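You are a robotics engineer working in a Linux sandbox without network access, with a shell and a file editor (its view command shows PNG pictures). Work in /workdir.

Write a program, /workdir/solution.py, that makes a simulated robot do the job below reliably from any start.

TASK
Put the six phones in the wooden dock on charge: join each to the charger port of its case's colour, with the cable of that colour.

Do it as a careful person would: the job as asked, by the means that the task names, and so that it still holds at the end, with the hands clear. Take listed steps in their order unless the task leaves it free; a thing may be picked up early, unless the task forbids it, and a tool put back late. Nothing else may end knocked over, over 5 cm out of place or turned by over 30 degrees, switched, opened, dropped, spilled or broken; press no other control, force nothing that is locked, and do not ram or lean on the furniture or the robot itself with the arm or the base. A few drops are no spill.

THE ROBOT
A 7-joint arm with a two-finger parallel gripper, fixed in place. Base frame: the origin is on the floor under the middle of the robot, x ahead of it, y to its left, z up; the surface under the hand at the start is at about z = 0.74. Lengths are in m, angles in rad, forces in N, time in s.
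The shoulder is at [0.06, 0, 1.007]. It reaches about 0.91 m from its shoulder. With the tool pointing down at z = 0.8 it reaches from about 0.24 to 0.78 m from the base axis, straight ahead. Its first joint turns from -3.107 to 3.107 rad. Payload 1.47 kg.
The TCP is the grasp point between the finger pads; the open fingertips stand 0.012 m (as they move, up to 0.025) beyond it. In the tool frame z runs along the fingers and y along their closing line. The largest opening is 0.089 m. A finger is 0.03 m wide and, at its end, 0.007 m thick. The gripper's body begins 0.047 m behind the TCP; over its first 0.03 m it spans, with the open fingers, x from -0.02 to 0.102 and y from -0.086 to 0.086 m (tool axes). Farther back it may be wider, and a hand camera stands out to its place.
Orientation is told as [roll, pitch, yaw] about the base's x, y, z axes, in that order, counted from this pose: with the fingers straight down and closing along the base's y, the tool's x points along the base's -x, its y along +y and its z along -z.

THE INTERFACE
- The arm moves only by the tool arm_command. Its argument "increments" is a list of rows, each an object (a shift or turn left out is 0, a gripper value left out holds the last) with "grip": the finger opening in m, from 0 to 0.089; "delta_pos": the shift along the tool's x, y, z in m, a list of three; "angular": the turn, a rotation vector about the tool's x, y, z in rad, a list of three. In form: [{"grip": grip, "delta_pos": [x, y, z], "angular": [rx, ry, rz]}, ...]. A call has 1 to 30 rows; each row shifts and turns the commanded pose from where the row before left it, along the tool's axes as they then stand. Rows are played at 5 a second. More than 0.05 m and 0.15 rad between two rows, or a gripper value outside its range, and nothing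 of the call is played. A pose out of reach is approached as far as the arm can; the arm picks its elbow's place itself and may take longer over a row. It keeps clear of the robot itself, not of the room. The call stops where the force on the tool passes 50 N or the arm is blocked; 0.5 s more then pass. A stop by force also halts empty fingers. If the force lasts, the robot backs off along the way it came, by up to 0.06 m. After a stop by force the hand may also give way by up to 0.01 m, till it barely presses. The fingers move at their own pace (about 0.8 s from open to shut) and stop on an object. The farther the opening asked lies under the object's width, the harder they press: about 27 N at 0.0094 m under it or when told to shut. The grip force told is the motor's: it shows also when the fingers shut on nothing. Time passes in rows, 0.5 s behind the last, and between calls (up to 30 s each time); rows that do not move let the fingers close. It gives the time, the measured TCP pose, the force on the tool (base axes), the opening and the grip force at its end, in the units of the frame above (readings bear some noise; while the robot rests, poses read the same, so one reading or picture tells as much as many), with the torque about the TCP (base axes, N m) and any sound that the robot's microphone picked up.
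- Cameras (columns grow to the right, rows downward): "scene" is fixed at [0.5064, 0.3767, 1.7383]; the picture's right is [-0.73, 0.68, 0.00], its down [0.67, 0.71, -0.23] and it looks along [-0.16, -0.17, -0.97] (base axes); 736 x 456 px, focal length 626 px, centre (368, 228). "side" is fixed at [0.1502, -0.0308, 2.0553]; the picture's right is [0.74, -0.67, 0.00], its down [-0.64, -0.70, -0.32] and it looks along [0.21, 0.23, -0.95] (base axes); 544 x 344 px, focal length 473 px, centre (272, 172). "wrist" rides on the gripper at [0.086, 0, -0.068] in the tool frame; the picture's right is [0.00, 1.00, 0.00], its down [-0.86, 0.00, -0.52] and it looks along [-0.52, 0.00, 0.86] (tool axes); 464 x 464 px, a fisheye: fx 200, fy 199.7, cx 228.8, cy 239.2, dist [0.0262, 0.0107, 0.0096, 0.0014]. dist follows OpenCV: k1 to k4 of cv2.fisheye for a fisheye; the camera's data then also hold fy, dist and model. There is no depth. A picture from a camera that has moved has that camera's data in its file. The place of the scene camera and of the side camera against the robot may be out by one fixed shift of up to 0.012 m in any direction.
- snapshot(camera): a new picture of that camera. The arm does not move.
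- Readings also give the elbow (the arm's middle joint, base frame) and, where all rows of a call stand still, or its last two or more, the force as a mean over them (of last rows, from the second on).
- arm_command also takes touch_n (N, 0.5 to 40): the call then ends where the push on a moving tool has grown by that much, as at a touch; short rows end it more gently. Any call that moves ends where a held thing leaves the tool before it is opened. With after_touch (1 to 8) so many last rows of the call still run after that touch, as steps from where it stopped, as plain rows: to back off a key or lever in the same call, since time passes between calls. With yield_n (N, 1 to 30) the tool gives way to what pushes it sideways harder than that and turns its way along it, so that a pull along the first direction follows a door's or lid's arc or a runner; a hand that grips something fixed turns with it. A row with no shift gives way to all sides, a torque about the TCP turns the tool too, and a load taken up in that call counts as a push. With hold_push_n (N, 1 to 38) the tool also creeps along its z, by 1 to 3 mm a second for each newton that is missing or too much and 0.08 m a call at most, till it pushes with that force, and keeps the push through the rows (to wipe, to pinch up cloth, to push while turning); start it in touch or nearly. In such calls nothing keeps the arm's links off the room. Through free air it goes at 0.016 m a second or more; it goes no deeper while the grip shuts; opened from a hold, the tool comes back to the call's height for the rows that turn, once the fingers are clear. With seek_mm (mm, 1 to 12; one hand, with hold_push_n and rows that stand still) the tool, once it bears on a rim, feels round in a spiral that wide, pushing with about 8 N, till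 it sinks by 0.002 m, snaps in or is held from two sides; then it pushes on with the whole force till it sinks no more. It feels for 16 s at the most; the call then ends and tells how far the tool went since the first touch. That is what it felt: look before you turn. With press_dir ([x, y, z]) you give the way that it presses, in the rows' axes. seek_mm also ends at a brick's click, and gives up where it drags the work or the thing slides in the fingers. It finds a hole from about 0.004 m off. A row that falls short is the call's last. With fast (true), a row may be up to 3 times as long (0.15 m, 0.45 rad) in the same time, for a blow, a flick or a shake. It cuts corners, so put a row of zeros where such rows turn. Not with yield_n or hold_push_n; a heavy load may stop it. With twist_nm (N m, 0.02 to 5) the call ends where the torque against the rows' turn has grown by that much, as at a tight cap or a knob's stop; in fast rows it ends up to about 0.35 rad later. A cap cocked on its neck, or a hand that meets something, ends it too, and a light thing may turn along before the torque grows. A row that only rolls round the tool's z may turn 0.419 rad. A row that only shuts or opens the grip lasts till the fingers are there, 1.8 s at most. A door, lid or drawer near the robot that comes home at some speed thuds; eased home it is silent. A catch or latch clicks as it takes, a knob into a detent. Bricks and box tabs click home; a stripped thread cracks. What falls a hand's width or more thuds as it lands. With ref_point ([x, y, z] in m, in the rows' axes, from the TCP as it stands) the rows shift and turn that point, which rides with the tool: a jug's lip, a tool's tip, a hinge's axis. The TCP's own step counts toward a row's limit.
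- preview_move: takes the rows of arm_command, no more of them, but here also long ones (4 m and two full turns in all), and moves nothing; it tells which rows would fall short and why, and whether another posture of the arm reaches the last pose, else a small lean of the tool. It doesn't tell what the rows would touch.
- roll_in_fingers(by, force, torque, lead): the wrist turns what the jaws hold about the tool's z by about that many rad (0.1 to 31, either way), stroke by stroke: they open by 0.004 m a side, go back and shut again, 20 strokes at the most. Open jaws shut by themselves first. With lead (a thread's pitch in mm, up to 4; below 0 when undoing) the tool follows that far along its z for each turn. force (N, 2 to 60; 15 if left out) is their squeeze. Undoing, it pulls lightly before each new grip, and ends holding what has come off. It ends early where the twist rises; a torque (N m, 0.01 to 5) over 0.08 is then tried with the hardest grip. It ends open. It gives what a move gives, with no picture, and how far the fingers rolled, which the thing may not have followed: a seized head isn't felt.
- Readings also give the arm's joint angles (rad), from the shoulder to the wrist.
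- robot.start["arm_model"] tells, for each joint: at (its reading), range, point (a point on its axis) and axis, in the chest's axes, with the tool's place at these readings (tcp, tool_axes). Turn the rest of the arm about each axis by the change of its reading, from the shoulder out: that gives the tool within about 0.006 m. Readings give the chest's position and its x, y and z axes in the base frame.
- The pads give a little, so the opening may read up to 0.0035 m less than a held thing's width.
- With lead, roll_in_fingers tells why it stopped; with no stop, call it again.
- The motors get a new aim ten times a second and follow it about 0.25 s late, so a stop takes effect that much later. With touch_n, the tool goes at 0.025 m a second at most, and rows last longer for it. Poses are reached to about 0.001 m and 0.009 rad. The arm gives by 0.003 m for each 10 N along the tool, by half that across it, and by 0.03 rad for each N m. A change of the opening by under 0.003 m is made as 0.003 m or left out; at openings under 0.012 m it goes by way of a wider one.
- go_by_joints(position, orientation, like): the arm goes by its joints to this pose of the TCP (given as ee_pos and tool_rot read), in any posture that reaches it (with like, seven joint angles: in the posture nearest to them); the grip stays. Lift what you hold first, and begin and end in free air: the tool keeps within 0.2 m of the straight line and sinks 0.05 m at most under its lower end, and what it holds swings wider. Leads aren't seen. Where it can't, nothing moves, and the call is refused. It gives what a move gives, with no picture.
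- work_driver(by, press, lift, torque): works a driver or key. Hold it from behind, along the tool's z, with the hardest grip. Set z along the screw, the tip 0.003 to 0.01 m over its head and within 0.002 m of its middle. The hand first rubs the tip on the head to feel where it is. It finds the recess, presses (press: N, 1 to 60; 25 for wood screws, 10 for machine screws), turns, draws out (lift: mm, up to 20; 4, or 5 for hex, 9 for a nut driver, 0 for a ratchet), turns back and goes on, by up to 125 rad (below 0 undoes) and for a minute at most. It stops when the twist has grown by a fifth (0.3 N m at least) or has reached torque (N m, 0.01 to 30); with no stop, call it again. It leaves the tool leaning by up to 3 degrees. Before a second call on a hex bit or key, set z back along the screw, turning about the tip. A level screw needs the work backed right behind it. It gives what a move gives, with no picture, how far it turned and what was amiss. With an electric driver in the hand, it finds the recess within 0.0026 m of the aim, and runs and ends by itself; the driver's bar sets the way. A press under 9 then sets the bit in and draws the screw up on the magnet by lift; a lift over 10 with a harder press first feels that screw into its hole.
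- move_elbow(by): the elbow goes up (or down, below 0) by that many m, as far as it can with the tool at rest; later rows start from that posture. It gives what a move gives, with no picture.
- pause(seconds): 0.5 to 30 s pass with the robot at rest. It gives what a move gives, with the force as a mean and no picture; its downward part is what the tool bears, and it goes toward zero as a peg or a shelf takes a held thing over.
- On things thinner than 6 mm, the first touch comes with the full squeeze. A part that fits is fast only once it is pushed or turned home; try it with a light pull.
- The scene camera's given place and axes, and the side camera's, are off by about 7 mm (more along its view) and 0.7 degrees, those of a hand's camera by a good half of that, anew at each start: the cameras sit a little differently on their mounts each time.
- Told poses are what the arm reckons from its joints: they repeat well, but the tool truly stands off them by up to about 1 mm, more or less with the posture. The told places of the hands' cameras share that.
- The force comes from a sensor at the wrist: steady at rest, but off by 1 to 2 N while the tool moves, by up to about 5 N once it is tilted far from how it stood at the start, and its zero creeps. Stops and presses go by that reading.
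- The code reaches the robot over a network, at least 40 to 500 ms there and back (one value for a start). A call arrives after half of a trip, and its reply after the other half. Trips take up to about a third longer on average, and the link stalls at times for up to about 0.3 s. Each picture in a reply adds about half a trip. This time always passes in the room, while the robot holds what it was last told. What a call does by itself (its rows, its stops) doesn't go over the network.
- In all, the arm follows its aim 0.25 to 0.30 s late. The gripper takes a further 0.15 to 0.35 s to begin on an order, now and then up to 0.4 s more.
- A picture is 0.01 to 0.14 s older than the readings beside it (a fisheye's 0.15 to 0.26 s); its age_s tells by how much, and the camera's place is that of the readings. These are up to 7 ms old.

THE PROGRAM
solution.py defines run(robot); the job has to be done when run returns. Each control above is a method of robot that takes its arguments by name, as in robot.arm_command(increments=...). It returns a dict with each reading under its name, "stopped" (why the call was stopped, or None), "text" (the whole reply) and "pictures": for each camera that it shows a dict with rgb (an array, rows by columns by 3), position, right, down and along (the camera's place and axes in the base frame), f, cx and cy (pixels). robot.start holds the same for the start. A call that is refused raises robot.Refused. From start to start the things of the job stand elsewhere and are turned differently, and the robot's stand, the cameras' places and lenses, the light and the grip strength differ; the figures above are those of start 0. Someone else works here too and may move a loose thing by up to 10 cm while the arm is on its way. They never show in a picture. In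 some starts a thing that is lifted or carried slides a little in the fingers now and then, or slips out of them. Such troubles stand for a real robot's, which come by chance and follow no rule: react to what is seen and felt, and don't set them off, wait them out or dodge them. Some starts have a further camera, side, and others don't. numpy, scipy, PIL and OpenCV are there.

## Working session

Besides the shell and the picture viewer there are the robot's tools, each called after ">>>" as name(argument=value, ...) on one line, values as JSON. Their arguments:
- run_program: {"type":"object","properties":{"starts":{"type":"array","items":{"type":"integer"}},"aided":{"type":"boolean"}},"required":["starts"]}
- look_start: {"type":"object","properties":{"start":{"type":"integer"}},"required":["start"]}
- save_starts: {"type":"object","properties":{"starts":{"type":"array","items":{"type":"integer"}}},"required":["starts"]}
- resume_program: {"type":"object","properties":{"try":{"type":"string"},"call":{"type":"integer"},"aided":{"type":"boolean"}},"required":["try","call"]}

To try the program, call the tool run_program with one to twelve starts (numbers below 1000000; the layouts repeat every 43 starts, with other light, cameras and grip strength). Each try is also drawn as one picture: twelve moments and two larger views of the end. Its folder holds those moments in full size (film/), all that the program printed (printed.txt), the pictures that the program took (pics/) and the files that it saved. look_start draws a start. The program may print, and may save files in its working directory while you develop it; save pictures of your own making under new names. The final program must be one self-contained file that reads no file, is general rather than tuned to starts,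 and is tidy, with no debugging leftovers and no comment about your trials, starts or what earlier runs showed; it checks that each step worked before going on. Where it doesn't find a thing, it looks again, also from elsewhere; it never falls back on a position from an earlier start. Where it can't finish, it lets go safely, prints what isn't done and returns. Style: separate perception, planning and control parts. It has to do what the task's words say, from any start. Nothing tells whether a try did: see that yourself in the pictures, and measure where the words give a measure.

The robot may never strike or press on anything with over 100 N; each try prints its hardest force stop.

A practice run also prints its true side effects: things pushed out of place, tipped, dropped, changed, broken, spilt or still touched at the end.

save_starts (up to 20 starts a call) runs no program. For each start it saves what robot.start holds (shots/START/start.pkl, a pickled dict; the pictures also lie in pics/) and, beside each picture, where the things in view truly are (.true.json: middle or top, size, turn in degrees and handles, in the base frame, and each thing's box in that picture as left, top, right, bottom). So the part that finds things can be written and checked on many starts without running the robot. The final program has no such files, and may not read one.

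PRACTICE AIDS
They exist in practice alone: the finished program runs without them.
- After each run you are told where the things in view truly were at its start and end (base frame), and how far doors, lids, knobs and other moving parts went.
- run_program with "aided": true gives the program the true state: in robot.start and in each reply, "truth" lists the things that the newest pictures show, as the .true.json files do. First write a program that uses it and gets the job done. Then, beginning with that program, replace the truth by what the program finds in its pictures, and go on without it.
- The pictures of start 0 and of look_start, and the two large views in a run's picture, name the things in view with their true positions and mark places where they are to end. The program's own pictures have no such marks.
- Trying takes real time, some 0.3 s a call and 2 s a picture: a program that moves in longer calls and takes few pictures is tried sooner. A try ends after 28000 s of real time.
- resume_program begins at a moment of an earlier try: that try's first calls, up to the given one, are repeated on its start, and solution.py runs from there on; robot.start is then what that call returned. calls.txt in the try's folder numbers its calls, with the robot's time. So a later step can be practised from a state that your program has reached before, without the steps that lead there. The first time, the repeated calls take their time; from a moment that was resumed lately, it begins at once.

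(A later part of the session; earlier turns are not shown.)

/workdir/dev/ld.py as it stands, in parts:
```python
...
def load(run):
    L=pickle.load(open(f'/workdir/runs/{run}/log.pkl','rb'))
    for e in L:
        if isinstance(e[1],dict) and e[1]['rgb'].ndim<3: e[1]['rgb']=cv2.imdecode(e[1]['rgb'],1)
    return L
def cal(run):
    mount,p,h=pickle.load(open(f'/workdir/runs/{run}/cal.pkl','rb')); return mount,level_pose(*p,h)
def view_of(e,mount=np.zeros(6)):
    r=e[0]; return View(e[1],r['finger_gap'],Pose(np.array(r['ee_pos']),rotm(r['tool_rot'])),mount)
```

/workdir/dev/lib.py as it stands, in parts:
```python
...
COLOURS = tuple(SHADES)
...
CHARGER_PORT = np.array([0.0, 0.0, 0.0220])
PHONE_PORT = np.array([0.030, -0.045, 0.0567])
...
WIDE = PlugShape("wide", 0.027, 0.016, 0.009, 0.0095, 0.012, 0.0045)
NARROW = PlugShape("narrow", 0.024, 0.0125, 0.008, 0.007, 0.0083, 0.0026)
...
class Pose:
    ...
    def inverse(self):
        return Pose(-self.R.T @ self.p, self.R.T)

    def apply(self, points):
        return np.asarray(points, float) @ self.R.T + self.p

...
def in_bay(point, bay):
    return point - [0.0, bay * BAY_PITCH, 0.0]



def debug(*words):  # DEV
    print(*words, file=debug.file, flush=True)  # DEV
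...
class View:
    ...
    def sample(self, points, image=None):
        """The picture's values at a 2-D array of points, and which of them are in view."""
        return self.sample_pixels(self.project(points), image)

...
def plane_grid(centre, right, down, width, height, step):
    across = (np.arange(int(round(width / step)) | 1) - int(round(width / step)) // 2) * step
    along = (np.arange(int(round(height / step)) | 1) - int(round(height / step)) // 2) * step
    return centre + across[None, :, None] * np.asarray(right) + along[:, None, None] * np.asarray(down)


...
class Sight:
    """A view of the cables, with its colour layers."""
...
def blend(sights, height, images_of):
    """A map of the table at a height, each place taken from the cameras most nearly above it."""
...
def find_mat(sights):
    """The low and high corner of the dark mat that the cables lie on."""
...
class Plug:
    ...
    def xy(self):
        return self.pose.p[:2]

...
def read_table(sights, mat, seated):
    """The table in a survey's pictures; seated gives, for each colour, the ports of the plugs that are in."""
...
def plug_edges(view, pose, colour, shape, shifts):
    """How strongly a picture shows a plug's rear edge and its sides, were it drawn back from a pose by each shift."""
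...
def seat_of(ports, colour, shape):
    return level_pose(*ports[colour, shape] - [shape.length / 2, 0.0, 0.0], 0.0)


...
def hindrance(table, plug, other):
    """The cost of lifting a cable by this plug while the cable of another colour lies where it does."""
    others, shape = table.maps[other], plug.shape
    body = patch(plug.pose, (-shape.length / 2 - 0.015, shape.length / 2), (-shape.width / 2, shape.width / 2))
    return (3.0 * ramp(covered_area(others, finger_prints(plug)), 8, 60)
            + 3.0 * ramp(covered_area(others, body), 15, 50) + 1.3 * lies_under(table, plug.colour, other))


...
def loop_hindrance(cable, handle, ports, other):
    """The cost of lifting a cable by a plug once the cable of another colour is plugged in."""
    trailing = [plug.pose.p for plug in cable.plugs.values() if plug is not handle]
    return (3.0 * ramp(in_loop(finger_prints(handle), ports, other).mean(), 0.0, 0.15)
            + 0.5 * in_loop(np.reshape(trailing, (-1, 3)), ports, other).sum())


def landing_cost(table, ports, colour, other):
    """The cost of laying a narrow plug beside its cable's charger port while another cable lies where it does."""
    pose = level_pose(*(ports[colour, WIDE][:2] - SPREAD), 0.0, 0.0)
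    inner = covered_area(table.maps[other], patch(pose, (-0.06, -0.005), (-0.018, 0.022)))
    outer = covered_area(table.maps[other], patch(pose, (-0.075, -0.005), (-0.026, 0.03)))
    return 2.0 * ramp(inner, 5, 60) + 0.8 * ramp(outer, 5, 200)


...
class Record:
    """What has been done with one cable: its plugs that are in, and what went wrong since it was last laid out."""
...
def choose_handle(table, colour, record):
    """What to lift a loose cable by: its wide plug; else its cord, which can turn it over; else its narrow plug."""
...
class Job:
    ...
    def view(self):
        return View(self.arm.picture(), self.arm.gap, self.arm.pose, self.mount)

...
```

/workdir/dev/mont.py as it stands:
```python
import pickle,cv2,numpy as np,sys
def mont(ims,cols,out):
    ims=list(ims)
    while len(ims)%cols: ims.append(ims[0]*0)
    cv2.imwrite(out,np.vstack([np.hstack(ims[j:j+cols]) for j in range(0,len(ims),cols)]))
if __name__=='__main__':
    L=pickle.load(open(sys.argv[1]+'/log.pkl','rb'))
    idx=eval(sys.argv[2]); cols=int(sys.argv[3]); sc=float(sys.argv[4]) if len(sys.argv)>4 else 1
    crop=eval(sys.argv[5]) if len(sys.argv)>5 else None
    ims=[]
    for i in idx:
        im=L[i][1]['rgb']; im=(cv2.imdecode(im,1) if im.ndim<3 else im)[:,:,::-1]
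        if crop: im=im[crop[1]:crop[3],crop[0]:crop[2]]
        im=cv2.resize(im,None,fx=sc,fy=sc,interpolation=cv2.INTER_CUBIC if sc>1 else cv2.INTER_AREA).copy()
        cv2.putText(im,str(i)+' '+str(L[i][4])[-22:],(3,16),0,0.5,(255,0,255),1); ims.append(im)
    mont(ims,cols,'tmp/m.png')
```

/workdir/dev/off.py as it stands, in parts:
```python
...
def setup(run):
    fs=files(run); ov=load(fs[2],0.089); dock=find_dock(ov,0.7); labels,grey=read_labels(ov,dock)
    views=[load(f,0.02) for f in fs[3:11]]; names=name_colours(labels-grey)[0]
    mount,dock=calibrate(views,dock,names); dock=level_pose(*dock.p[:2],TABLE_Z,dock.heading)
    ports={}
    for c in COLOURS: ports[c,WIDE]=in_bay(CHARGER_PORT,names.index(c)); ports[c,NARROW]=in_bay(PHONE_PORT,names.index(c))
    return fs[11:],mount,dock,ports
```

```bash
cd /workdir; sed -n '494,522p;614,640p' runs/036_start156/log.txt | cut -c1-260; echo ......; sed -n '715,826p' runs/036_start156/log.txt | cut -c1-210
```

```text
STEP join blue wide [-0.098 -0.519] None 0.0 False
#406 join/fetch/inspect n5 t766.8 p[-172.2, -469.3, 84.7] F[0.1, 0.5, -0.3] g0.026 j-0.585 
#407 pic75 join/fetch/inspect
#408 join/fetch/inspect n6 t769.7 p[-172.6, -569.5, 84.3] F[0.1, 0.1, 0.0] g0.026 j-0.546 
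#409 pic76 join/fetch/inspect
  fits [('wide', 0.28, 0.93), ('wide', 1.56, 0.79), ('narrow', 0.06, 0.815), ('narrow', -1.55, 0.682)]
plug blue wide [ -96.9 -518.9    5.7] h 6 p -0 r 16 0.93
grip [-4.3  0.  21.3] [0. 0. 0.] [ 0.  0. -1.]
#410 fetch/take/lower_onto/rise n1 t772.4 p[-172.1, -569.6, 101.0] F[0.1, 0.4, -0.2] g0.026 j-0.557 
#411 join/fetch/take/lower_onto n2 t773.8 p[-101.7, -520.5, 101.2] F[-0.3, 0.1, -0.1] g0.026 j-0.524 
#412 fetch/take/lower_onto/settle n3 t775.4 p[-101.0, -519.1, 65.8] F[-0.3, 0.3, -0.3] g0.026 j-0.489 
#413 join/fetch/take/lower_onto n7 t777.8 p[-100.4, -519.6, 33.6] F[-0.1, 0.5, 0.2] g0.026 j-0.454 
#414 join/fetch/take/lower_onto n6 t780.0 p[-100.0, -519.7, 28.8] F[0.1, 0.5, 1.3] g0.026 j-0.447 ["stopped in row 6: the force on the tool changed by as much as was asked; the commanded pose now lies on the row's line, as far along as the tool got"]
#415 join/fetch/take/lower_onto n2 t781.4 p[-100.1, -519.6, 28.8] F[-0.1, 0.3, 0.7] g0.026 j-0.447 
#416 join/fetch/take/set_grip n1 t783.2 p[-100.1, -519.5, 29.1] F[-0.0, 0.4, 0.4] g0.016 j-0.447 
grip force 28.2 3.0
#417 join/move_cable/carry n3 t784.9 p[-106.5, -520.0, 53.8] F[-0.5, 0.4, -0.3] g0.0164 j-0.468 ['stopped in row 3: the held thing left the tool; the commanded pose is now the measured one']
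#418 join/move_cable/give_up n2 t786.4 p[-121.5, -519.1, 53.5] F[0.4, 0.6, -0.3] g0.0164 j-0.494 
#419 join/move_cable/give_up/lay_down n1 t787.6 p[-121.2, -519.0, 58.4] F[0.4, 0.3, -0.1] g0.0164 j-0.497 
#420 join/move_cable/give_up/lay_down n6 t789.8 p[-121.2, -519.3, 44.0] F[0.9, 0.4, -0.1] g0.0164 j-0.48 
#421 join/move_cable/give_up/lay_down/let_go/set_grip n1 t791.4 p[-121.4, -519.4, 43.4] F[0.2, 0.4, 0.0] g0.0244 j-0.48 
#422 give_up/lay_down/let_go/rise n3 t793.0 p[-121.9, -519.2, 63.4] F[-0.1, 0.3, -0.2] g0.0244 j-0.496 
#423 give_up/lay_down/let_go/rise n2 t794.3 p[-121.7, -519.0, 109.4] F[-0.4, 0.6, -0.5] g0.0244 j-0.524 
#424 check_seats/seat_gaps n9 t797.1 p[-110.2, -292.6, 110.1] F[0.1, 0.4, -0.1] g0.0244 j-0.419 
#425 pic77 check_seats/seat_gaps
seat blue wide 0.0 -0.0 1
seat blue narrow 9.5 -0.0 1
#426 survey n6 t800.0 p[-180.1, -525.5, 150.6] F[-0.1, 0.2, 0.0] g0.0884 j-0.649 
#427 survey/unfold n0 t802.2 p[-179.9, -524.9, 150.1] F[-0.2, 0.4, -0.1] g0.0884 j0.262 
STEP join blue wide [-0.112 -0.518] None 0.0 False
#504 join/fetch/inspect n14 t941.0 p[-186.5, -467.2, 85.0] F[0.3, 0.1, -0.2] g0.0264 j0.316 
#505 pic92 join/fetch/inspect
#506 join/fetch/inspect n6 t943.9 p[-186.6, -567.4, 85.2] F[0.4, 0.2, -0.3] g0.0264 j0.25 
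#507 pic93 join/fetch/inspect
  fits [('wide', 0.2, 0.945), ('wide', 1.53, 0.794), ('narrow', 0.06, 0.822), ('narrow', 1.51, 0.686)]
plug blue wide [-111.3 -517.2    5.4] h 7 p -0 r 11 0.95
grip [-4.3  0.  21.3] [0. 0. 0.] [ 0.  0. -1.]
#508 fetch/take/lower_onto/rise n1 t946.8 p[-186.8, -566.9, 101.2] F[0.3, 0.1, -0.1] g0.0264 j0.255 
#509 join/fetch/take/lower_onto n2 t948.1 p[-115.5, -518.2, 100.6] F[0.0, 0.0, -0.2] g0.0264 j0.302 
#510 fetch/take/lower_onto/settle n3 t949.7 p[-115.2, -517.1, 65.7] F[-0.0, 0.4, -0.2] g0.0264 j0.288 
#511 join/fetch/take/lower_onto n7 t952.0 p[-114.7, -517.1, 33.7] F[0.1, 0.1, 0.0] g0.0264 j0.269 
#512 join/fetch/take/lower_onto n6 t954.2 p[-114.5, -517.1, 28.7] F[-0.1, 0.5, 1.6] g0.0264 j0.267 ["stopped in row 6: the force on the tool changed by as much as was asked; the commanded pose now lies on the row's line, as far along as the tool got"]
#513 join/fetch/take/lower_onto n2 t955.6 p[-114.6, -517.0, 28.7] F[-0.1, 0.7, 1.3] g0.0264 j0.267 
#514 join/fetch/take/set_grip n1 t957.3 p[-114.6, -516.9, 29.0] F[0.1, 1.0, 1.2] g0.016 j0.267 
grip force 27.9 2.9
#515 join/move_cable/carry n3 t958.8 p[-117.3, -518.6, 40.3] F[0.1, -1.4, -0.1] g0.0164 j0.272 ['stopped in row 3: the held thing left the tool; the commanded pose is now the measured one']
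#516 join/move_cable/give_up n2 t960.2 p[-132.4, -517.6, 39.6] F[0.9, 0.5, 0.0] g0.0164 j0.25 
#517 join/move_cable/give_up/lay_down n2 t961.6 p[-132.6, -518.0, 57.3] F[0.5, 0.4, -0.6] g0.0164 j0.258 
#518 join/move_cable/give_up/lay_down n6 t964.3 p[-131.8, -517.6, 42.6] F[0.8, 0.4, -0.4] g0.016 j0.251 ["stopped in row 6: the force on the tool changed by as much as was asked; the commanded pose now lies on the row's line, as far along as the tool got"]
#519 join/move_cable/give_up/lay_down/let_go/set_grip n1 t965.8 p[-132.0, -517.7, 42.6] F[0.4, 0.6, -0.1] g0.024 j0.251 
#520 give_up/lay_down/let_go/rise n3 t967.4 p[-132.3, -517.2, 63.0] F[0.1, 0.3, -0.5] g0.024 j0.26 
#521 give_up/lay_down/let_go/rise n2 t968.8 p[-132.8, -516.5, 109.5] F[-0.2, 0.4, -0.3] g0.024 j0.279 
#522 check_seats/seat_gaps n9 t971.6 p[-110.4, -292.6, 110.3] F[0.0, 0.0, -0.1] g0.024 j0.449 
#523 pic94 check_seats/seat_gaps
seat blue wide 0.0 -0.0 1
seat blue narrow 9.5 -0.0 1
......
#585 join/plug_in/insert/press n4 t1088.4 p[6.2, -315.0, 78.3] F[-0.2, 0.2, -0.5] g0.0124 j0.394 
#586 join/plug_in/insert/press n4 t1090.2 p[8.1, -315.1, 78.3] F[-2.4, -0.0, 0.0] g0.0124 j0.393 
#587 join/plug_in/insert/press n4 t1091.9 p[8.6, -315.3, 78.4] F[-5.0, 0.9, 0.0] g0.0124 j0.393 
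#588 join/plug_in/insert/press n4 t1093.7 p[10.0, -315.3, 78.6] F[-7.8, 0.8, 0.9] g0.0124 j0.391 
#589 join/plug_in/insert/press n4 t1095.5 p[12.7, -315.3, 78.5] F[-7.9, 0.4, 1.1] g0.0124 j0.389 ['heard: snap']
press home 8.0 4.0
#590 join/plug_in/insert/press n2 t1096.9 p[12.7, -315.3, 78.5] F[-0.8, 0.5, -0.4] g0.0124 j0.389 
#591 join/plug_in/let_go/set_grip n1 t1098.5 p[12.7, -315.3, 78.5] F[-0.1, 0.4, -0.1] g0.0204 j0.389 
#592 join/plug_in/let_go/rise n3 t1100.2 p[12.5, -315.2, 99.2] F[-0.1, 0.4, -0.1] g0.0204 j0.4 
#593 join/plug_in/let_go/rise n1 t1101.3 p[12.6, -314.4, 110.3] F[-0.1, 0.2, -0.1] g0.0204 j0.405 
#594 check_seats/seat_gaps n8 t1103.9 p[-109.6, -471.9, 110.7] F[0.1, 0.1, -0.1] g0.0256 j0.332 
#595 pic105 check_seats/seat_gaps
seat black wide 1.5 0.41 1
seat black narrow 3.0 0.02 1
#596 check_seats/push_home/seat_gaps n4 t1106.4 p[-109.5, -471.9, 110.7] F[0.2, 0.5, -0.2] g0.0256 j0.332 
#597 pic106 check_seats/push_home/seat_gaps
seat black wide 2.0 0.33 1
seat black narrow 3.0 0.02 1
grip [-5.8  0.  21.8] [0. 0. 0.] [ 0.  0. -1.]
#598 push_home/take/lower_onto/rise n1 t1108.3 p[-109.6, -472.1, 153.4] F[-0.1, 0.4, -0.4] g0.0256 j0.344 
#599 check_seats/push_home/take/lower_onto n3 t1110.0 p[8.7, -494.7, 154.1] F[0.2, 0.1, 0.2] g0.0216 j0.356 
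#600 push_home/take/lower_onto/settle n3 t1111.6 p[8.2, -494.9, 119.4] F[0.3, 0.1, -0.3] g0.0216 j0.346 
#601 push_home/take/lower_onto/settle n3 t1113.1 p[8.5, -494.9, 118.4] F[0.3, 0.3, 0.1] g0.0216 j0.346 
#602 check_seats/push_home/take/lower_onto n7 t1116.0 p[9.1, -494.4, 89.1] F[-0.1, 0.3, 1.1] g0.0216 j0.333 ["stopped in row 7: the force on the tool changed by as much as was asked; the commanded pose now lies
take failed 0.0216
#603 check_seats/push_home/take/let_go/set_grip n1 t1117.8 p[9.1, -494.4, 89.0] F[-0.1, -0.1, -0.2] g0.0256 j0.335 
#604 push_home/take/let_go/rise n3 t1119.4 p[8.9, -494.7, 108.9] F[-0.0, 0.3, -0.4] g0.0256 j0.34 
#605 check_seats/seat_gaps n7 t1121.8 p[-110.9, -383.0, 109.6] F[0.3, 0.1, -0.1] g0.0256 j0.426 
#606 pic107 check_seats/seat_gaps
seat white wide 0.0 1.36 1
seat white narrow 1.0 0.79 1
#607 check_seats/seat_gaps n5 t1124.5 p[-111.0, -292.6, 109.2] F[-0.0, 0.1, 0.0] g0.0256 j0.504 
#608 pic108 check_seats/seat_gaps
seat blue wide 0.0 0.77 1
seat blue narrow 2.0 0.8 1
#609 check_seats/seat_gaps n5 t1127.1 p[-110.8, -202.6, 108.6] F[0.2, 0.4, 0.1] g0.0256 j0.595 
#610 pic109 check_seats/seat_gaps
seat green wide 1.0 0.61 1
seat green narrow 2.0 0.75 1
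#611 check_seats/seat_gaps n5 t1129.7 p[-111.2, -113.3, 109.6] F[0.1, 0.1, 0.0] g0.0256 j0.688 
#612 pic110 check_seats/seat_gaps
seat yellow wide 1.0 0.41 1
seat yellow narrow 2.0 0.67 1
#613 check_seats/seat_gaps n6 t1132.6 p[-111.5, -23.3, 109.4] F[0.2, 0.4, 0.1] g0.0256 j0.757 
#614 pic111 check_seats/seat_gaps
seat red wide 0.0 0.5 1
seat red narrow 2.0 0.49 1
#615 survey n2 t1135.2 p[-181.0, -0.6, 148.3] F[0.3, 0.6, -0.5] g0.0888 j0.799 
#616 survey/unfold n0 t1137.3 p[-180.0, 0.1, 149.8] F[0.1, 0.0, -0.2] g0.0888 j0.045 
#617 survey n4 t1139.1 p[-180.1, 0.2, 149.9] F[0.2, 0.1, 0.1] g0.0888 j0.047 
#618 pic112 survey
#619 survey n7 t1142.2 p[-180.5, -174.9, 150.4] F[0.2, 0.5, 0.2] g0.0888 j-0.194 
#620 pic113 survey
#621 survey n7 t1145.3 p[-180.3, -350.3, 150.8] F[0.2, 0.2, 0.0] g0.0888 j-0.452 
#622 pic114 survey
#623 survey n7 t1148.5 p[-180.0, -525.3, 149.7] F[0.4, 0.6, 0.0] g0.0888 j-0.651 
#624 pic115 survey
Trouble: unseen ['black']
#625 survey n2 t1151.6 p[-228.9, -590.0, 149.6] F[0.4, -0.1, -0.3] g0.0888 j-0.66 
#626 survey/unfold n0 t1153.5 p[-230.0, -589.4, 150.0] F[-0.0, 0.4, -0.3] g0.0888 j-0.007 
#627 survey n4 t1155.3 p[-230.1, -589.6, 150.1] F[-0.1, 0.4, -0.2] g0.0888 j-0.009 
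#628 pic116 survey
#629 survey n7 t1158.6 p[-229.8, -430.0, 150.5] F[0.1, 0.4, 0.1] g0.0888 j0.094 
#630 pic117 survey
#631 survey n7 t1161.7 p[-230.2, -260.0, 149.6] F[0.1, 0.2, -0.2] g0.0888 j0.3 
#632 pic118 survey
#633 survey n7 t1164.8 p[-229.9, -89.6, 150.4] F[-0.0, 0.6, -0.1] g0.0888 j0.59 
#634 pic119 survey
#635 survey n7 t1167.9 p[-230.4, 70.7, 150.0] F[0.1, 0.4, -0.4] g0.0888 j0.974 
#636 pic120 survey
Trouble: unseen ['black']
plan 0.0 None
parking 0.1469684532934828
STEP unplug black wide [-0.014 -0.45 ] [-0.12 -0.46] 0.0 False
#637 pull_out/check_seats/seat_gaps n16 t1174.2 p[-110.3, -472.1, 109.4] F[0.1, 0.3, -0.1] g0.0256 j0.243 
#638 pic121 pull_out/check_seats/seat_gaps
seat black wide 2.5 0.27 1
seat black narrow 3.0 -0.02 1
grip [-4.3  0.  21.3] [0. 0. 0.] [ 0.  0. -1.]
#639 pull_out/take/lower_onto/rise n1 t1176.1 p[-110.4, -472.7, 118.5] F[0.2, 0.2, -0.2] g0.0256 j0.246 
#640 park/pull_out/take/lower_onto n3 t1177.7 p[-18.3, -449.5, 118.5] F[-0.1, 0.2, 0.3] g0.0256 j0.297 
#641 pull_out/take/lower_onto/settle n3 t1179.3 p[-18.3, -449.5, 83.1] F[0.2, 0.5, 0.0] g0.0256 j0.284 
#642 park/pull_out/take/lower_onto n7 t1181.7 p[-18.4, -449.8, 50.9] F[0.3, 0.4, -0.2] g0.0256 j0.271 
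#643 park/pull_out/take/lower_onto n6 t1183.8 p[-18.8, -449.8, 42.9] F[0.1, 0.6, 0.2] g0.0256 j0.267 
#644 park/pull_out/take/set_grip n1 t1185.6 p[-18.9, -450.6, 43.2] F[-0.1, -1.8, -0.1] g0.016 j0.265 
grip force 27.5 -0.4
#645 park/pull_out n8 t1188.2 p[-42.4, -450.0, 42.6] F[0.5, 0.2, -0.1] g0.016 j0.269 ['heard: pop']
#646 park/move_cable/carry n3 t1189.8 p[-48.4, -448.7, 67.0] F[0.2, 0.5, -0.2] g0.016 j0.281 
#647 park/move_cable/carry n15 t1193.8 p[-74.3, -449.3, 355.9] F[0.4, 0.1, -1.0] g0.016 j0.318 
#648 park/move_cable/carry n5 t1195.7 p[-83.0, -463.5, 355.7] F[0.8, 0.5, -1.0] g0.016 j0.305 
#649 park/move_cable/carry n13 t1199.3 p[-82.8, -464.0, 286.0] F[0.3, 0.4, -0.1] g0.016 j0.298 
#650 park/move_cable/carry n5 t1201.3 p[-82.7, -463.6, 250.6] F[0.2, 0.4, -0.1] g0.016 j0.295 
#651 park/move_cable/carry n13 t1204.8 p[-153.6, -459.0, 91.2] F[0.1, 0.3, 0.2] g0.016 j0.248 
#652 pic122 park/move_cable/hold_is_true
held black wide 0.5 1.21 1.21
#653 park/lay_down n3 t1207.2 p[-125.5, -459.0, 55.6] F[-0.0, 0.6, -0.1] g0.016 j0.236 
#654 park/lay_down n10 t1210.2 p[-125.7, -459.4, 26.3] F[0.2, 0.5, 0.3] g0.016 j0.22 
#655 park/lay_down/let_go/set_grip n1 t1211.8 p[-125.7, -459.2, 26.3] F[-0.1, 0.4, 0.0] g0.024 j0.22 
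#656 park/lay_down/let_go/rise n3 t1213.4 p[-125.4, -458.7, 45.9] F[-0.0, 0.6, 0.1] g0.024 j0.23 
#657 park/lay_down/let_go/rise n2 t1214.8 p[-125.5, -458.9, 110.1] F[0.1, 0.5, -0.6] g0.024 j0.257 
#658 survey n3 t1216.8 p[-181.2, -524.1, 150.4] F[0.1, 0.4, 0.0] g0.0888 j0.202 
#659 survey/unfold n0 t1218.0 p[-180.4, -524.7, 150.3] F[0.2, 0.5, -0.1] g0.0888 j0.202 
#660 survey n4 t1219.8 p[-180.4, -524.8, 150.4] F[0.3, 0.1, -0.3] g0.0888 j0.202 
#661 pic123 survey
#662 survey n7 t1222.9 p[-180.0, -349.5, 150.1] F[0.3, 0.4, -0.2] g0.0888 j0.342 
#663 pic124 survey
#664 survey n7 t1226.0 p[-180.1, -174.6, 149.8] F[0.2, 0.4, 0.1] g0.0888 j0.621 
#665 pic125 survey
#666 survey n7 t1229.0 p[-180.0, 0.9, 150.3] F[0.3, 0.4, -0.1] g0.0888 j0.939 
#667 pic126 survey
plan 0.0 ('join', 'black')
STEP join black wide [-0.027  0.05 ] None 0.0 False
```

```bash
cd /workdir; sed -n '198,206p;238,246p;278,286p;362,371p' runs/036_start156/log.txt | cut -c1-220; cat dev/ld.py; cat dev/t45.py | head -40; grep -n "DEV" src/e_plan.py src/d_cables.py
```

```text
#163 pic31 survey
#164 survey n7 t305.9 p[-180.0, -350.2, 149.8] F[0.0, -0.1, -0.2] g0.0888 j-0.522 
#165 pic32 survey
#166 survey n7 t308.9 p[-179.4, -525.2, 150.2] F[-0.1, -0.1, -0.1] g0.0888 j-0.642 
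#167 pic33 survey
plan 2.05 ('park', 'black')
parking 0.12353737012592225
STEP park black wide [-0.122 -0.098] [-0.175 -0.1  ] 0.0 False
#168 park/fetch/inspect n14 t314.5 p[-196.6, -47.6, 85.1] F[-0.1, -0.1, 0.0] g0.026 j0.002 
#195 pic38 survey
#196 survey n7 t368.7 p[-179.7, -350.3, 149.6] F[-0.1, -0.1, 0.2] g0.0888 j-0.51 
#197 pic39 survey
#198 survey n7 t371.8 p[-179.4, -525.4, 149.7] F[-0.1, -0.3, -0.2] g0.0888 j-0.63 
#199 pic40 survey
plan 3.55 ('park', 'black')
parking 0.13850729888121444
STEP park black wide [-0.176 -0.098] [-0.175 -0.03 ] 0.0 False
#200 park/fetch/inspect n14 t377.4 p[-252.1, -49.3, 84.7] F[-0.3, -0.0, 0.3] g0.0256 j0.033 
#227 survey n7 t430.2 p[-180.0, -175.1, 149.6] F[-0.1, 0.1, 0.2] g0.0888 j-0.213 
#228 pic45 survey
#229 survey n7 t433.4 p[-180.2, -350.2, 149.5] F[0.1, 0.2, 0.0] g0.0888 j-0.473 
#230 pic46 survey
#231 survey n7 t436.5 p[-179.3, -525.1, 150.0] F[0.0, 0.0, -0.3] g0.0888 j-0.646 
#232 pic47 survey
plan 4.1 ('join', 'black')
STEP join black wide [-0.176 -0.027] None 0.0 False
#233 join/fetch/inspect n16 t442.4 p[-251.8, 22.5, 85.2] F[0.0, -0.3, -0.3] g0.026 j0.15 
#297 survey n7 t564.0 p[-180.1, -350.1, 150.1] F[-0.1, -0.1, -0.2] g0.0888 j0.387 
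#298 pic55 survey
#299 survey n7 t567.0 p[-180.2, -174.7, 150.3] F[-0.2, -0.2, 0.1] g0.0888 j0.635 
#300 pic56 survey
#301 survey n7 t570.1 p[-180.0, 0.5, 150.1] F[-0.1, 0.1, 0.1] g0.0888 j0.953 
#302 pic57 survey
plan 1.02 ('park', 'white')
parking 0.15448048185517466
STEP park white wide [-0.112 -0.271] [-0.15 -0.4 ] 0.0 False
#303 park/fetch/inspect n9 t574.7 p[-186.9, -220.6, 84.7] F[-0.4, -0.1, -0.2] g0.0256 j0.607 
import sys,pickle,numpy as np
sys.path.insert(0,'/workdir/dev')
from lib import *
from base import rotm
from mont import mont
def load(run):
    L=pickle.load(open(f'/workdir/runs/{run}/log.pkl','rb'))
    for e in L:
        if isinstance(e[1],dict) and e[1]['rgb'].ndim<3: e[1]['rgb']=cv2.imdecode(e[1]['rgb'],1)
    return L
def cal(run):
    mount,p,h=pickle.load(open(f'/workdir/runs/{run}/cal.pkl','rb')); return mount,level_pose(*p,h)
def view_of(e,mount=np.zeros(6)):
    r=e[0]; return View(e[1],r['finger_gap'],Pose(np.array(r['ee_pos']),rotm(r['tool_rot'])),mount)
from off import *
import io; lib.debug.file=io.StringIO()
fs,mount,dock,ports=setup('031_start138')
S=[Sight(load(f,0.089,mount),dock) for f in fs[:4]]; mat=find_mat(S)
t=read_table(S,mat,{c:{} for c in COLOURS})
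print([(a,b,round(float(hindrance(t,t.cables[a].plugs[WIDE],b)),2)) for a in COLOURS for b in COLOURS if a!=b and hindrance(t,t.cables[a].plugs[WIDE],b)>0.01])
for k in (11,30,55,98,131):
    V=[Sight(load(f,0.026,mount),dock) for f in fs[k:k+2]]
    t=read_table([Sight(load(f,0.089,mount),dock) for f in fs[k-4:k]],mat,{c:{} for c in COLOURS})
    place=np.mean([dock.inverse().apply(v.view.hand.p)[:2] for v in V],axis=0)+[0.075,0]
    ps=list(plugs_at(V,mat,'black',{},place))
    print(k,[(p.shape.name,round(p.score,3),round(np.degrees(p.pose.heading)),round(p.roll,2),(p.pose.p*1000).round(1).tolist()) for p in ps])
    w=[p for p in ps if p.shape is WIDE]
    if w:
        ev=np.max(list(t.maps.values()),axis=0)
        print('   ',round(covered_area(ev,finger_prints(w[0]))),[(h.shape.name,round(covered_area(ev,finger_prints(h)))) for h in drag_handles(t,w[0])],roomy_shift(t,w[0]).round(3))
src/e_plan.py:238:    debug("plan", round(cheapest(loose, frozenset())[0], 2), first)  # DEV
src/e_plan.py:305:    debug("parking", min(map(cost, places)))  # DEV
src/d_cables.py:327:    debug("  fits", [(plug.shape.name, round(plug.roll, 2), round(plug.score, 3)) for plug in fits])  # DEV
src/d_cables.py:398:    debug("seat", colour, shape.name, round(shifts[best] * 1000, 1), round(min(rear[best], sides[best]), 2), 1)  # DEV
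src/d_cables.py:407:    debug("held", colour, shape.name, round(shifts[rear.argmax()] * 1000, 1), rear.max().round(2), rear[abs(shifts) < 0.004].max().round(2))  # DEV
```

```bash
cd /workdir/dev; cat > t50.py <<'E'
from ld import *
import lib, io
lib.debug.file=io.StringIO()
run='036_start156'; L=load(run); mount,dock=cal(run)
names=['red','yellow','green','blue','white','black']
ports={}
for c in COLOURS: ports[c,WIDE]=in_bay(CHARGER_PORT,names.index(c)); ports[c,NARROW]=in_bay(PHONE_PORT,names.index(c))
for ks,done in (((30,34),['red','green']),((37,41),['red','green']),((44,48),['red','green'])):
    S=[Sight(view_of(L[k],mount),dock) for k in range(*ks)]; mat=find_mat(S)
    rec={c:Record() for c in COLOURS}
    for c in done: rec[c].seated={WIDE,NARROW}
    t=read_table(S,mat,{c:{s:ports[c,s] for s in rec[c].seated} for c in COLOURS})
    loose=[c for c in COLOURS if c not in done]
    H={c:choose_handle(t,c,rec[c]) for c in loose}
    print({c:(H[c].shape.name,H[c].xy.round(3).tolist()) for c in loose})
    for a in loose:
        for b in loose:
            if a!=b:
                v=(hindrance(t,H[a],b),loop_hindrance(t.cables[a],H[a],ports,b),landing_cost(t,ports,a,b))
                if max(v)>0.02: print('  ',a,b,np.round(v,2))
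E
python3 t50.py
```

```text
{'yellow': ('wide', [-0.048, -0.359]), 'blue': ('wide', [-0.098, -0.52]), 'white': ('wide', [-0.112, -0.271]), 'black': ('wide', [-0.122, -0.098])}
   yellow blue [0.   0.97 0.  ]
   yellow white [1.3 3.5 0. ]
   blue black [1.98 3.   0.  ]
   white yellow [0.   0.   0.98]
   white blue [0.  3.5 0. ]
   white black [2.13 0.   0.1 ]
   black yellow [0.  3.5 0. ]
   black white [0.   0.   0.08]
{'yellow': ('wide', [-0.048, -0.359]), 'blue': ('wide', [-0.098, -0.519]), 'white': ('wide', [-0.112, -0.271]), 'black': ('wide', [-0.176, -0.098])}
   yellow blue [0.   0.97 0.  ]
   yellow white [1.3 3.5 0. ]
   blue black [2.03 3.   0.  ]
   white yellow [0.   0.   0.99]
   white blue [0.  3.5 0. ]
   white black [2.2 0.  0.1]
   black white [0.   0.   0.08]
{'yellow': ('wide', [-0.048, -0.359]), 'blue': ('wide', [-0.098, -0.519]), 'white': ('wide', [-0.112, -0.271]), 'black': ('wide', [-0.176, -0.027])}
   yellow blue [0.   1.16 0.  ]
   yellow white [1.3 3.5 0. ]
   blue black [2.08 3.   0.  ]
   white yellow [0.   0.   1.05]
   white blue [0.  3.5 0. ]
   white black [1.84 0.   0.14]
   black white [0.   0.   0.08]
```

```bash
cd /workdir/dev; cat >> t50.py <<'E'
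rgb=blend(S,0.005,lambda s:s.view.rgb).clip(0,255).astype(np.uint8)[:,:,::-1]
b=(t.maps['black']*255).astype(np.uint8)
cv2.imwrite('/workdir/tmp/m.png',cv2.resize(np.vstack([rgb,np.dstack([b]*3)]),None,fx=1.5,fy=1.5))
print(mat)
E
python3 t50.py | tail -1
```

```text
(array([-0.253, -0.564]), array([-0.018,  0.064]))
```

View /workdir/tmp/m.png

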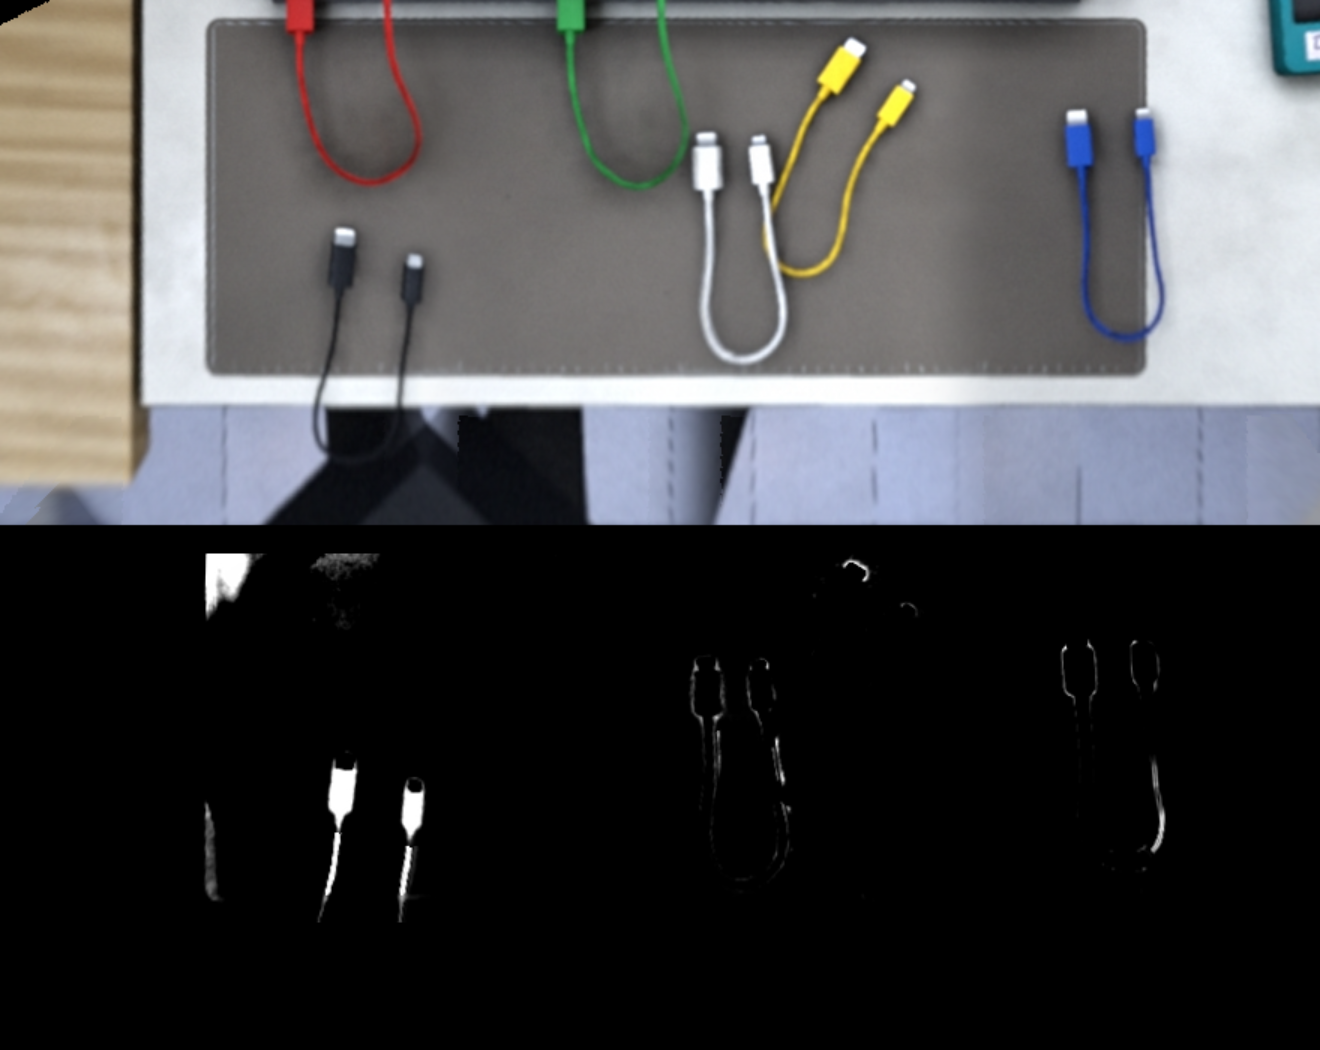

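```bash
cd /workdir/dev; cat > t51.py <<'E'
from ld import *
import lib, io
lib.debug.file=io.StringIO()
run='036_start156'; L=load(run); mount,dock=cal(run)
inv=dock.inverse()
last=None
for k in range(52,124):
    T=L[k][2]
    if not T: continue
    out=[]
    items=T if isinstance(T,list) else T.get('things',T)
    for t in items:
        if 'black' in t['name'] and 'plug' in t['name']:
            out.append((t['name'][6],(inv.apply(t.get('middle',t.get('top')))*1000).round(0).tolist()))
    if out!=last: print(k,L[k][4],out)
    last=out
print([t['name'] for t in L[105][2]])
ims=[L[k][1]['rgb'][20:340,60:410] for k in (75,76,78,92,93,95,105,106)]
cv2.imwrite('/workdir/tmp/m.png',np.vstack([np.hstack(ims[:4]),np.hstack(ims[4:])])[:,:,::-1])
E
python3 t51.py
```

```text
Traceback (most recent call last):
  File "/workdir/dev/t51.py", line 14, in <module>
    out.append((t['name'][6],(inv.apply(t.get('middle',t.get('top')))*1000).round(0).tolist()))
                              ~~~~~~~~~^^^^^^^^^^^^^^^^^^^^^^^^^^^^^^
  File "/workdir/dev/lib.py", line 103, in apply
    return np.asarray(points, float) @ self.R.T + self.p
           ~~~~~~~~~~~~~~~~~~~~~~~~~~^~~~~~~~~~
ValueError: matmul: Input operand 0 does not have enough dimensions (has 0, gufunc core with signature (n?,k),(k,m?)->(n?,m?) requires 1)
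```

View /workdir/tmp/m.png

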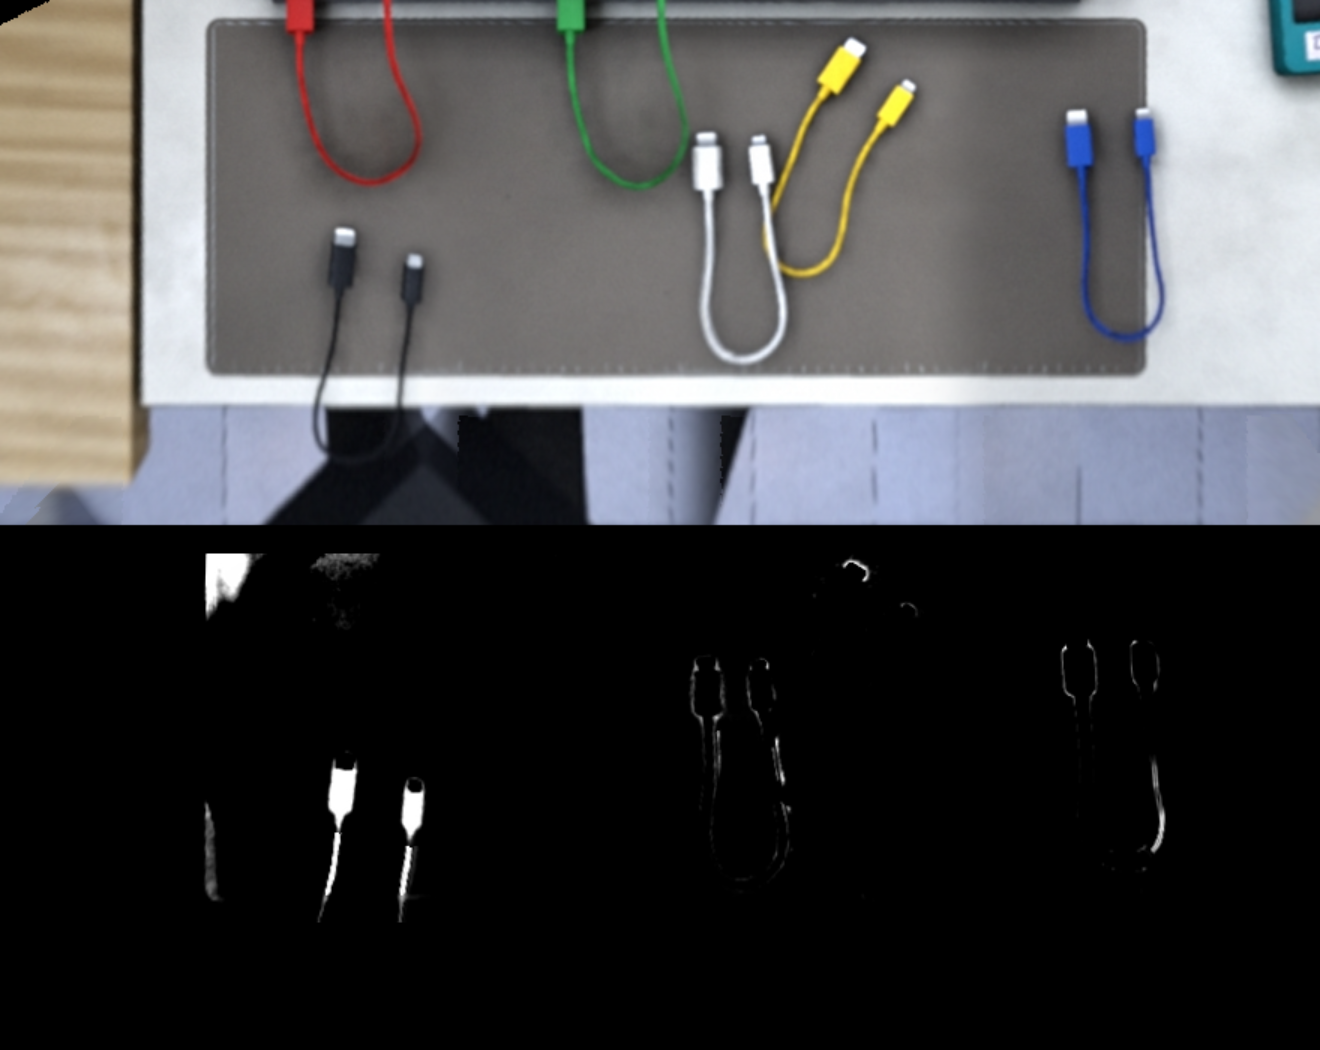

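```bash
cd /workdir/dev; python3 -c "
from ld import *
L=load('036_start156'); print(L[105][2][:2]); print([t['name'] for t in L[105][2]])"
```

```text
[{'name': 'green usb cable', 'centre': [0.426, 0.289, 0.77], 'corners': [[0.39, 0.262, 0.754], [0.419, 0.246, 0.763], [0.483, 0.335, 0.797], [0.428, 0.344, 0.762]], 'top_z': 0.797}, {'name': 'green wide plug', 'centre': [0.443, 0.358, 0.762], 'size': [0.016, 0.009, 0.044], 'yaw': -45.0, 'tilt': 89, 'foot_top_z': [0.757, 0.767]}]
['green usb cable', 'green wide plug', 'green narrow plug', 'black usb cable', 'black wide plug', 'black narrow plug', 'red usb cable', 'red wide plug', 'red narrow plug', 'white usb cable', 'white wide plug', 'white narrow plug', 'yellow usb cable', 'yellow wide plug', 'yellow narrow plug', 'blue usb cable']
```

```bash
cd /workdir/dev; sed -i "s/t.get('middle',t.get('top'))/t['centre']/" t51.py; python3 t51.py
```

```text
52 join/fetch/inspect [('w', [-14.0, -450.0, 23.0]), ('n', [-30.0, -497.0, 4.0])]
53 join/move_cable/hold_is_true [('w', [-14.0, -450.0, 23.0]), ('n', [-34.0, -494.0, 56.0])]
54 survey [('w', [-14.0, -450.0, 23.0]), ('n', [17.0, -496.0, 57.0])]
77 check_seats/seat_gaps [('w', [-14.0, -450.0, 23.0]), ('n', [5.0, -496.0, 57.0])]
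94 check_seats/seat_gaps [('w', [-14.0, -450.0, 22.0]), ('n', [-8.0, -496.0, 56.0])]
101 join/move_cable/hold_is_true [('w', [-14.0, -450.0, 22.0]), ('n', [-8.0, -497.0, 56.0])]
107 check_seats/seat_gaps [('w', [-14.0, -450.0, 22.0]), ('n', [-8.0, -496.0, 56.0])]
122 park/move_cable/hold_is_true [('w', [-148.0, -459.0, 71.0]), ('n', [-23.0, -482.0, 62.0])]
123 survey [('w', [-124.0, -452.0, 9.0]), ('n', [-23.0, -482.0, 61.0])]
['green usb cable', 'green wide plug', 'green narrow plug', 'black usb cable', 'black wide plug', 'black narrow plug', 'red usb cable', 'red wide plug', 'red narrow plug', 'white usb cable', 'white wide plug', 'white narrow plug', 'yellow usb cable', 'yellow wide plug', 'yellow narrow plug', 'blue usb cable']
```

View /workdir/tmp/m.png

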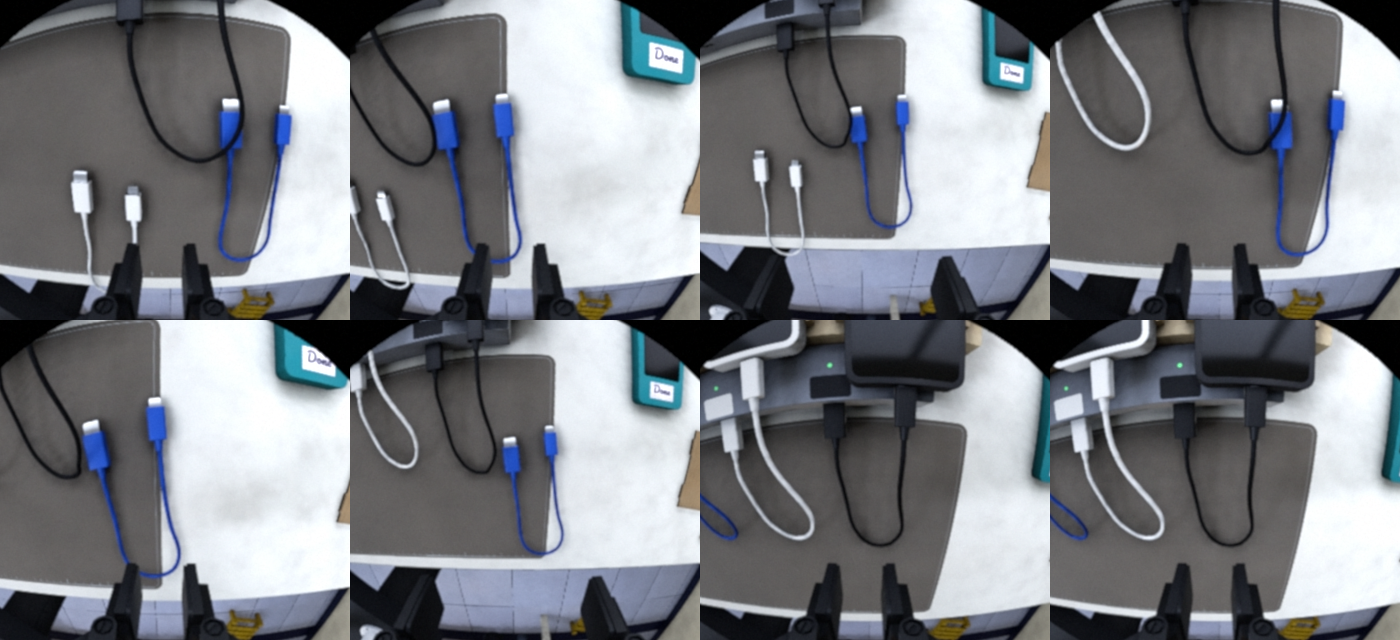

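```bash
cd /workdir/dev; cat > t52.py <<'E'
from ld import *
import lib, io, off
lib.debug.file=io.StringIO()
run='036_start156'; L=load(run); mount,dock=cal(run)
names=['red','yellow','green','blue','white','black']
ports={}
for c in COLOURS: ports[c,WIDE]=in_bay(CHARGER_PORT,names.index(c)); ports[c,NARROW]=in_bay(PHONE_PORT,names.index(c))
sh=np.arange(-0.003,0.045,0.002)
np.set_printoptions(linewidth=250,suppress=True,precision=2)
print(sh*1000)
V=[view_of(L[105],mount)]
fs,m2,d2,p2=off.setup('035_start156')
ims=[]
for v,d in ((V[0],dock),(off.load(fs[88],0.026,m2),d2)):
    seat=d@seat_of(ports,'black',NARROW)
    r,s=plug_edges(v,seat,'black',NARROW,sh); print(r);print(s)
    strip = plane_grid(np.array([-0.02, 0.0, 0.003]), [1, 0, 0], [0, 1, 0], 0.14, 0.04, 0.00015)
    ims.append(v.sample(seat.apply(strip))[0].clip(0,255).astype(np.uint8))
cv2.imwrite('/workdir/tmp/m.png',np.vstack(ims)[:,:,::-1])
E
python3 t52.py
```

```text
[-3. -1.  1.  3.  5.  7.  9. 11. 13. 15. 17. 19. 21. 23. 25. 27. 29. 31. 33. 35. 37. 39. 41. 43.]
[ 0.27 -0.84 -0.2   0.58  0.36  0.03 -0.02  0.01 -0.01 -0.02 -0.01 -0.18 -0.12 -0.02  0.14  0.22  0.16  0.12  0.1   0.08  0.03  0.01  0.    0.01]
[ 0.01  0.01 -0.    0.02 -0.1  -0.16 -0.15  0.16  0.5   0.78  0.99  1.07  1.06  0.87  0.67  0.44  0.35  0.29  0.22  0.15  0.09  0.05  0.03  0.03]
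[ 0.09  0.65  0.73 -0.47 -0.52  0.35  0.36  0.08 -0.    0.01  0.   -0.32 -0.32 -0.06 -0.   -0.06 -0.04  0.12  0.18  0.13  0.1   0.06 -0.06 -0.09]
[ 0.    0.01  0.01  0.01  0.01  0.05 -0.02  0.15  0.36  0.62  0.86  0.92  0.93  0.79  0.64  0.42  0.37  0.34  0.35  0.34  0.31  0.23  0.18  0.14]
```

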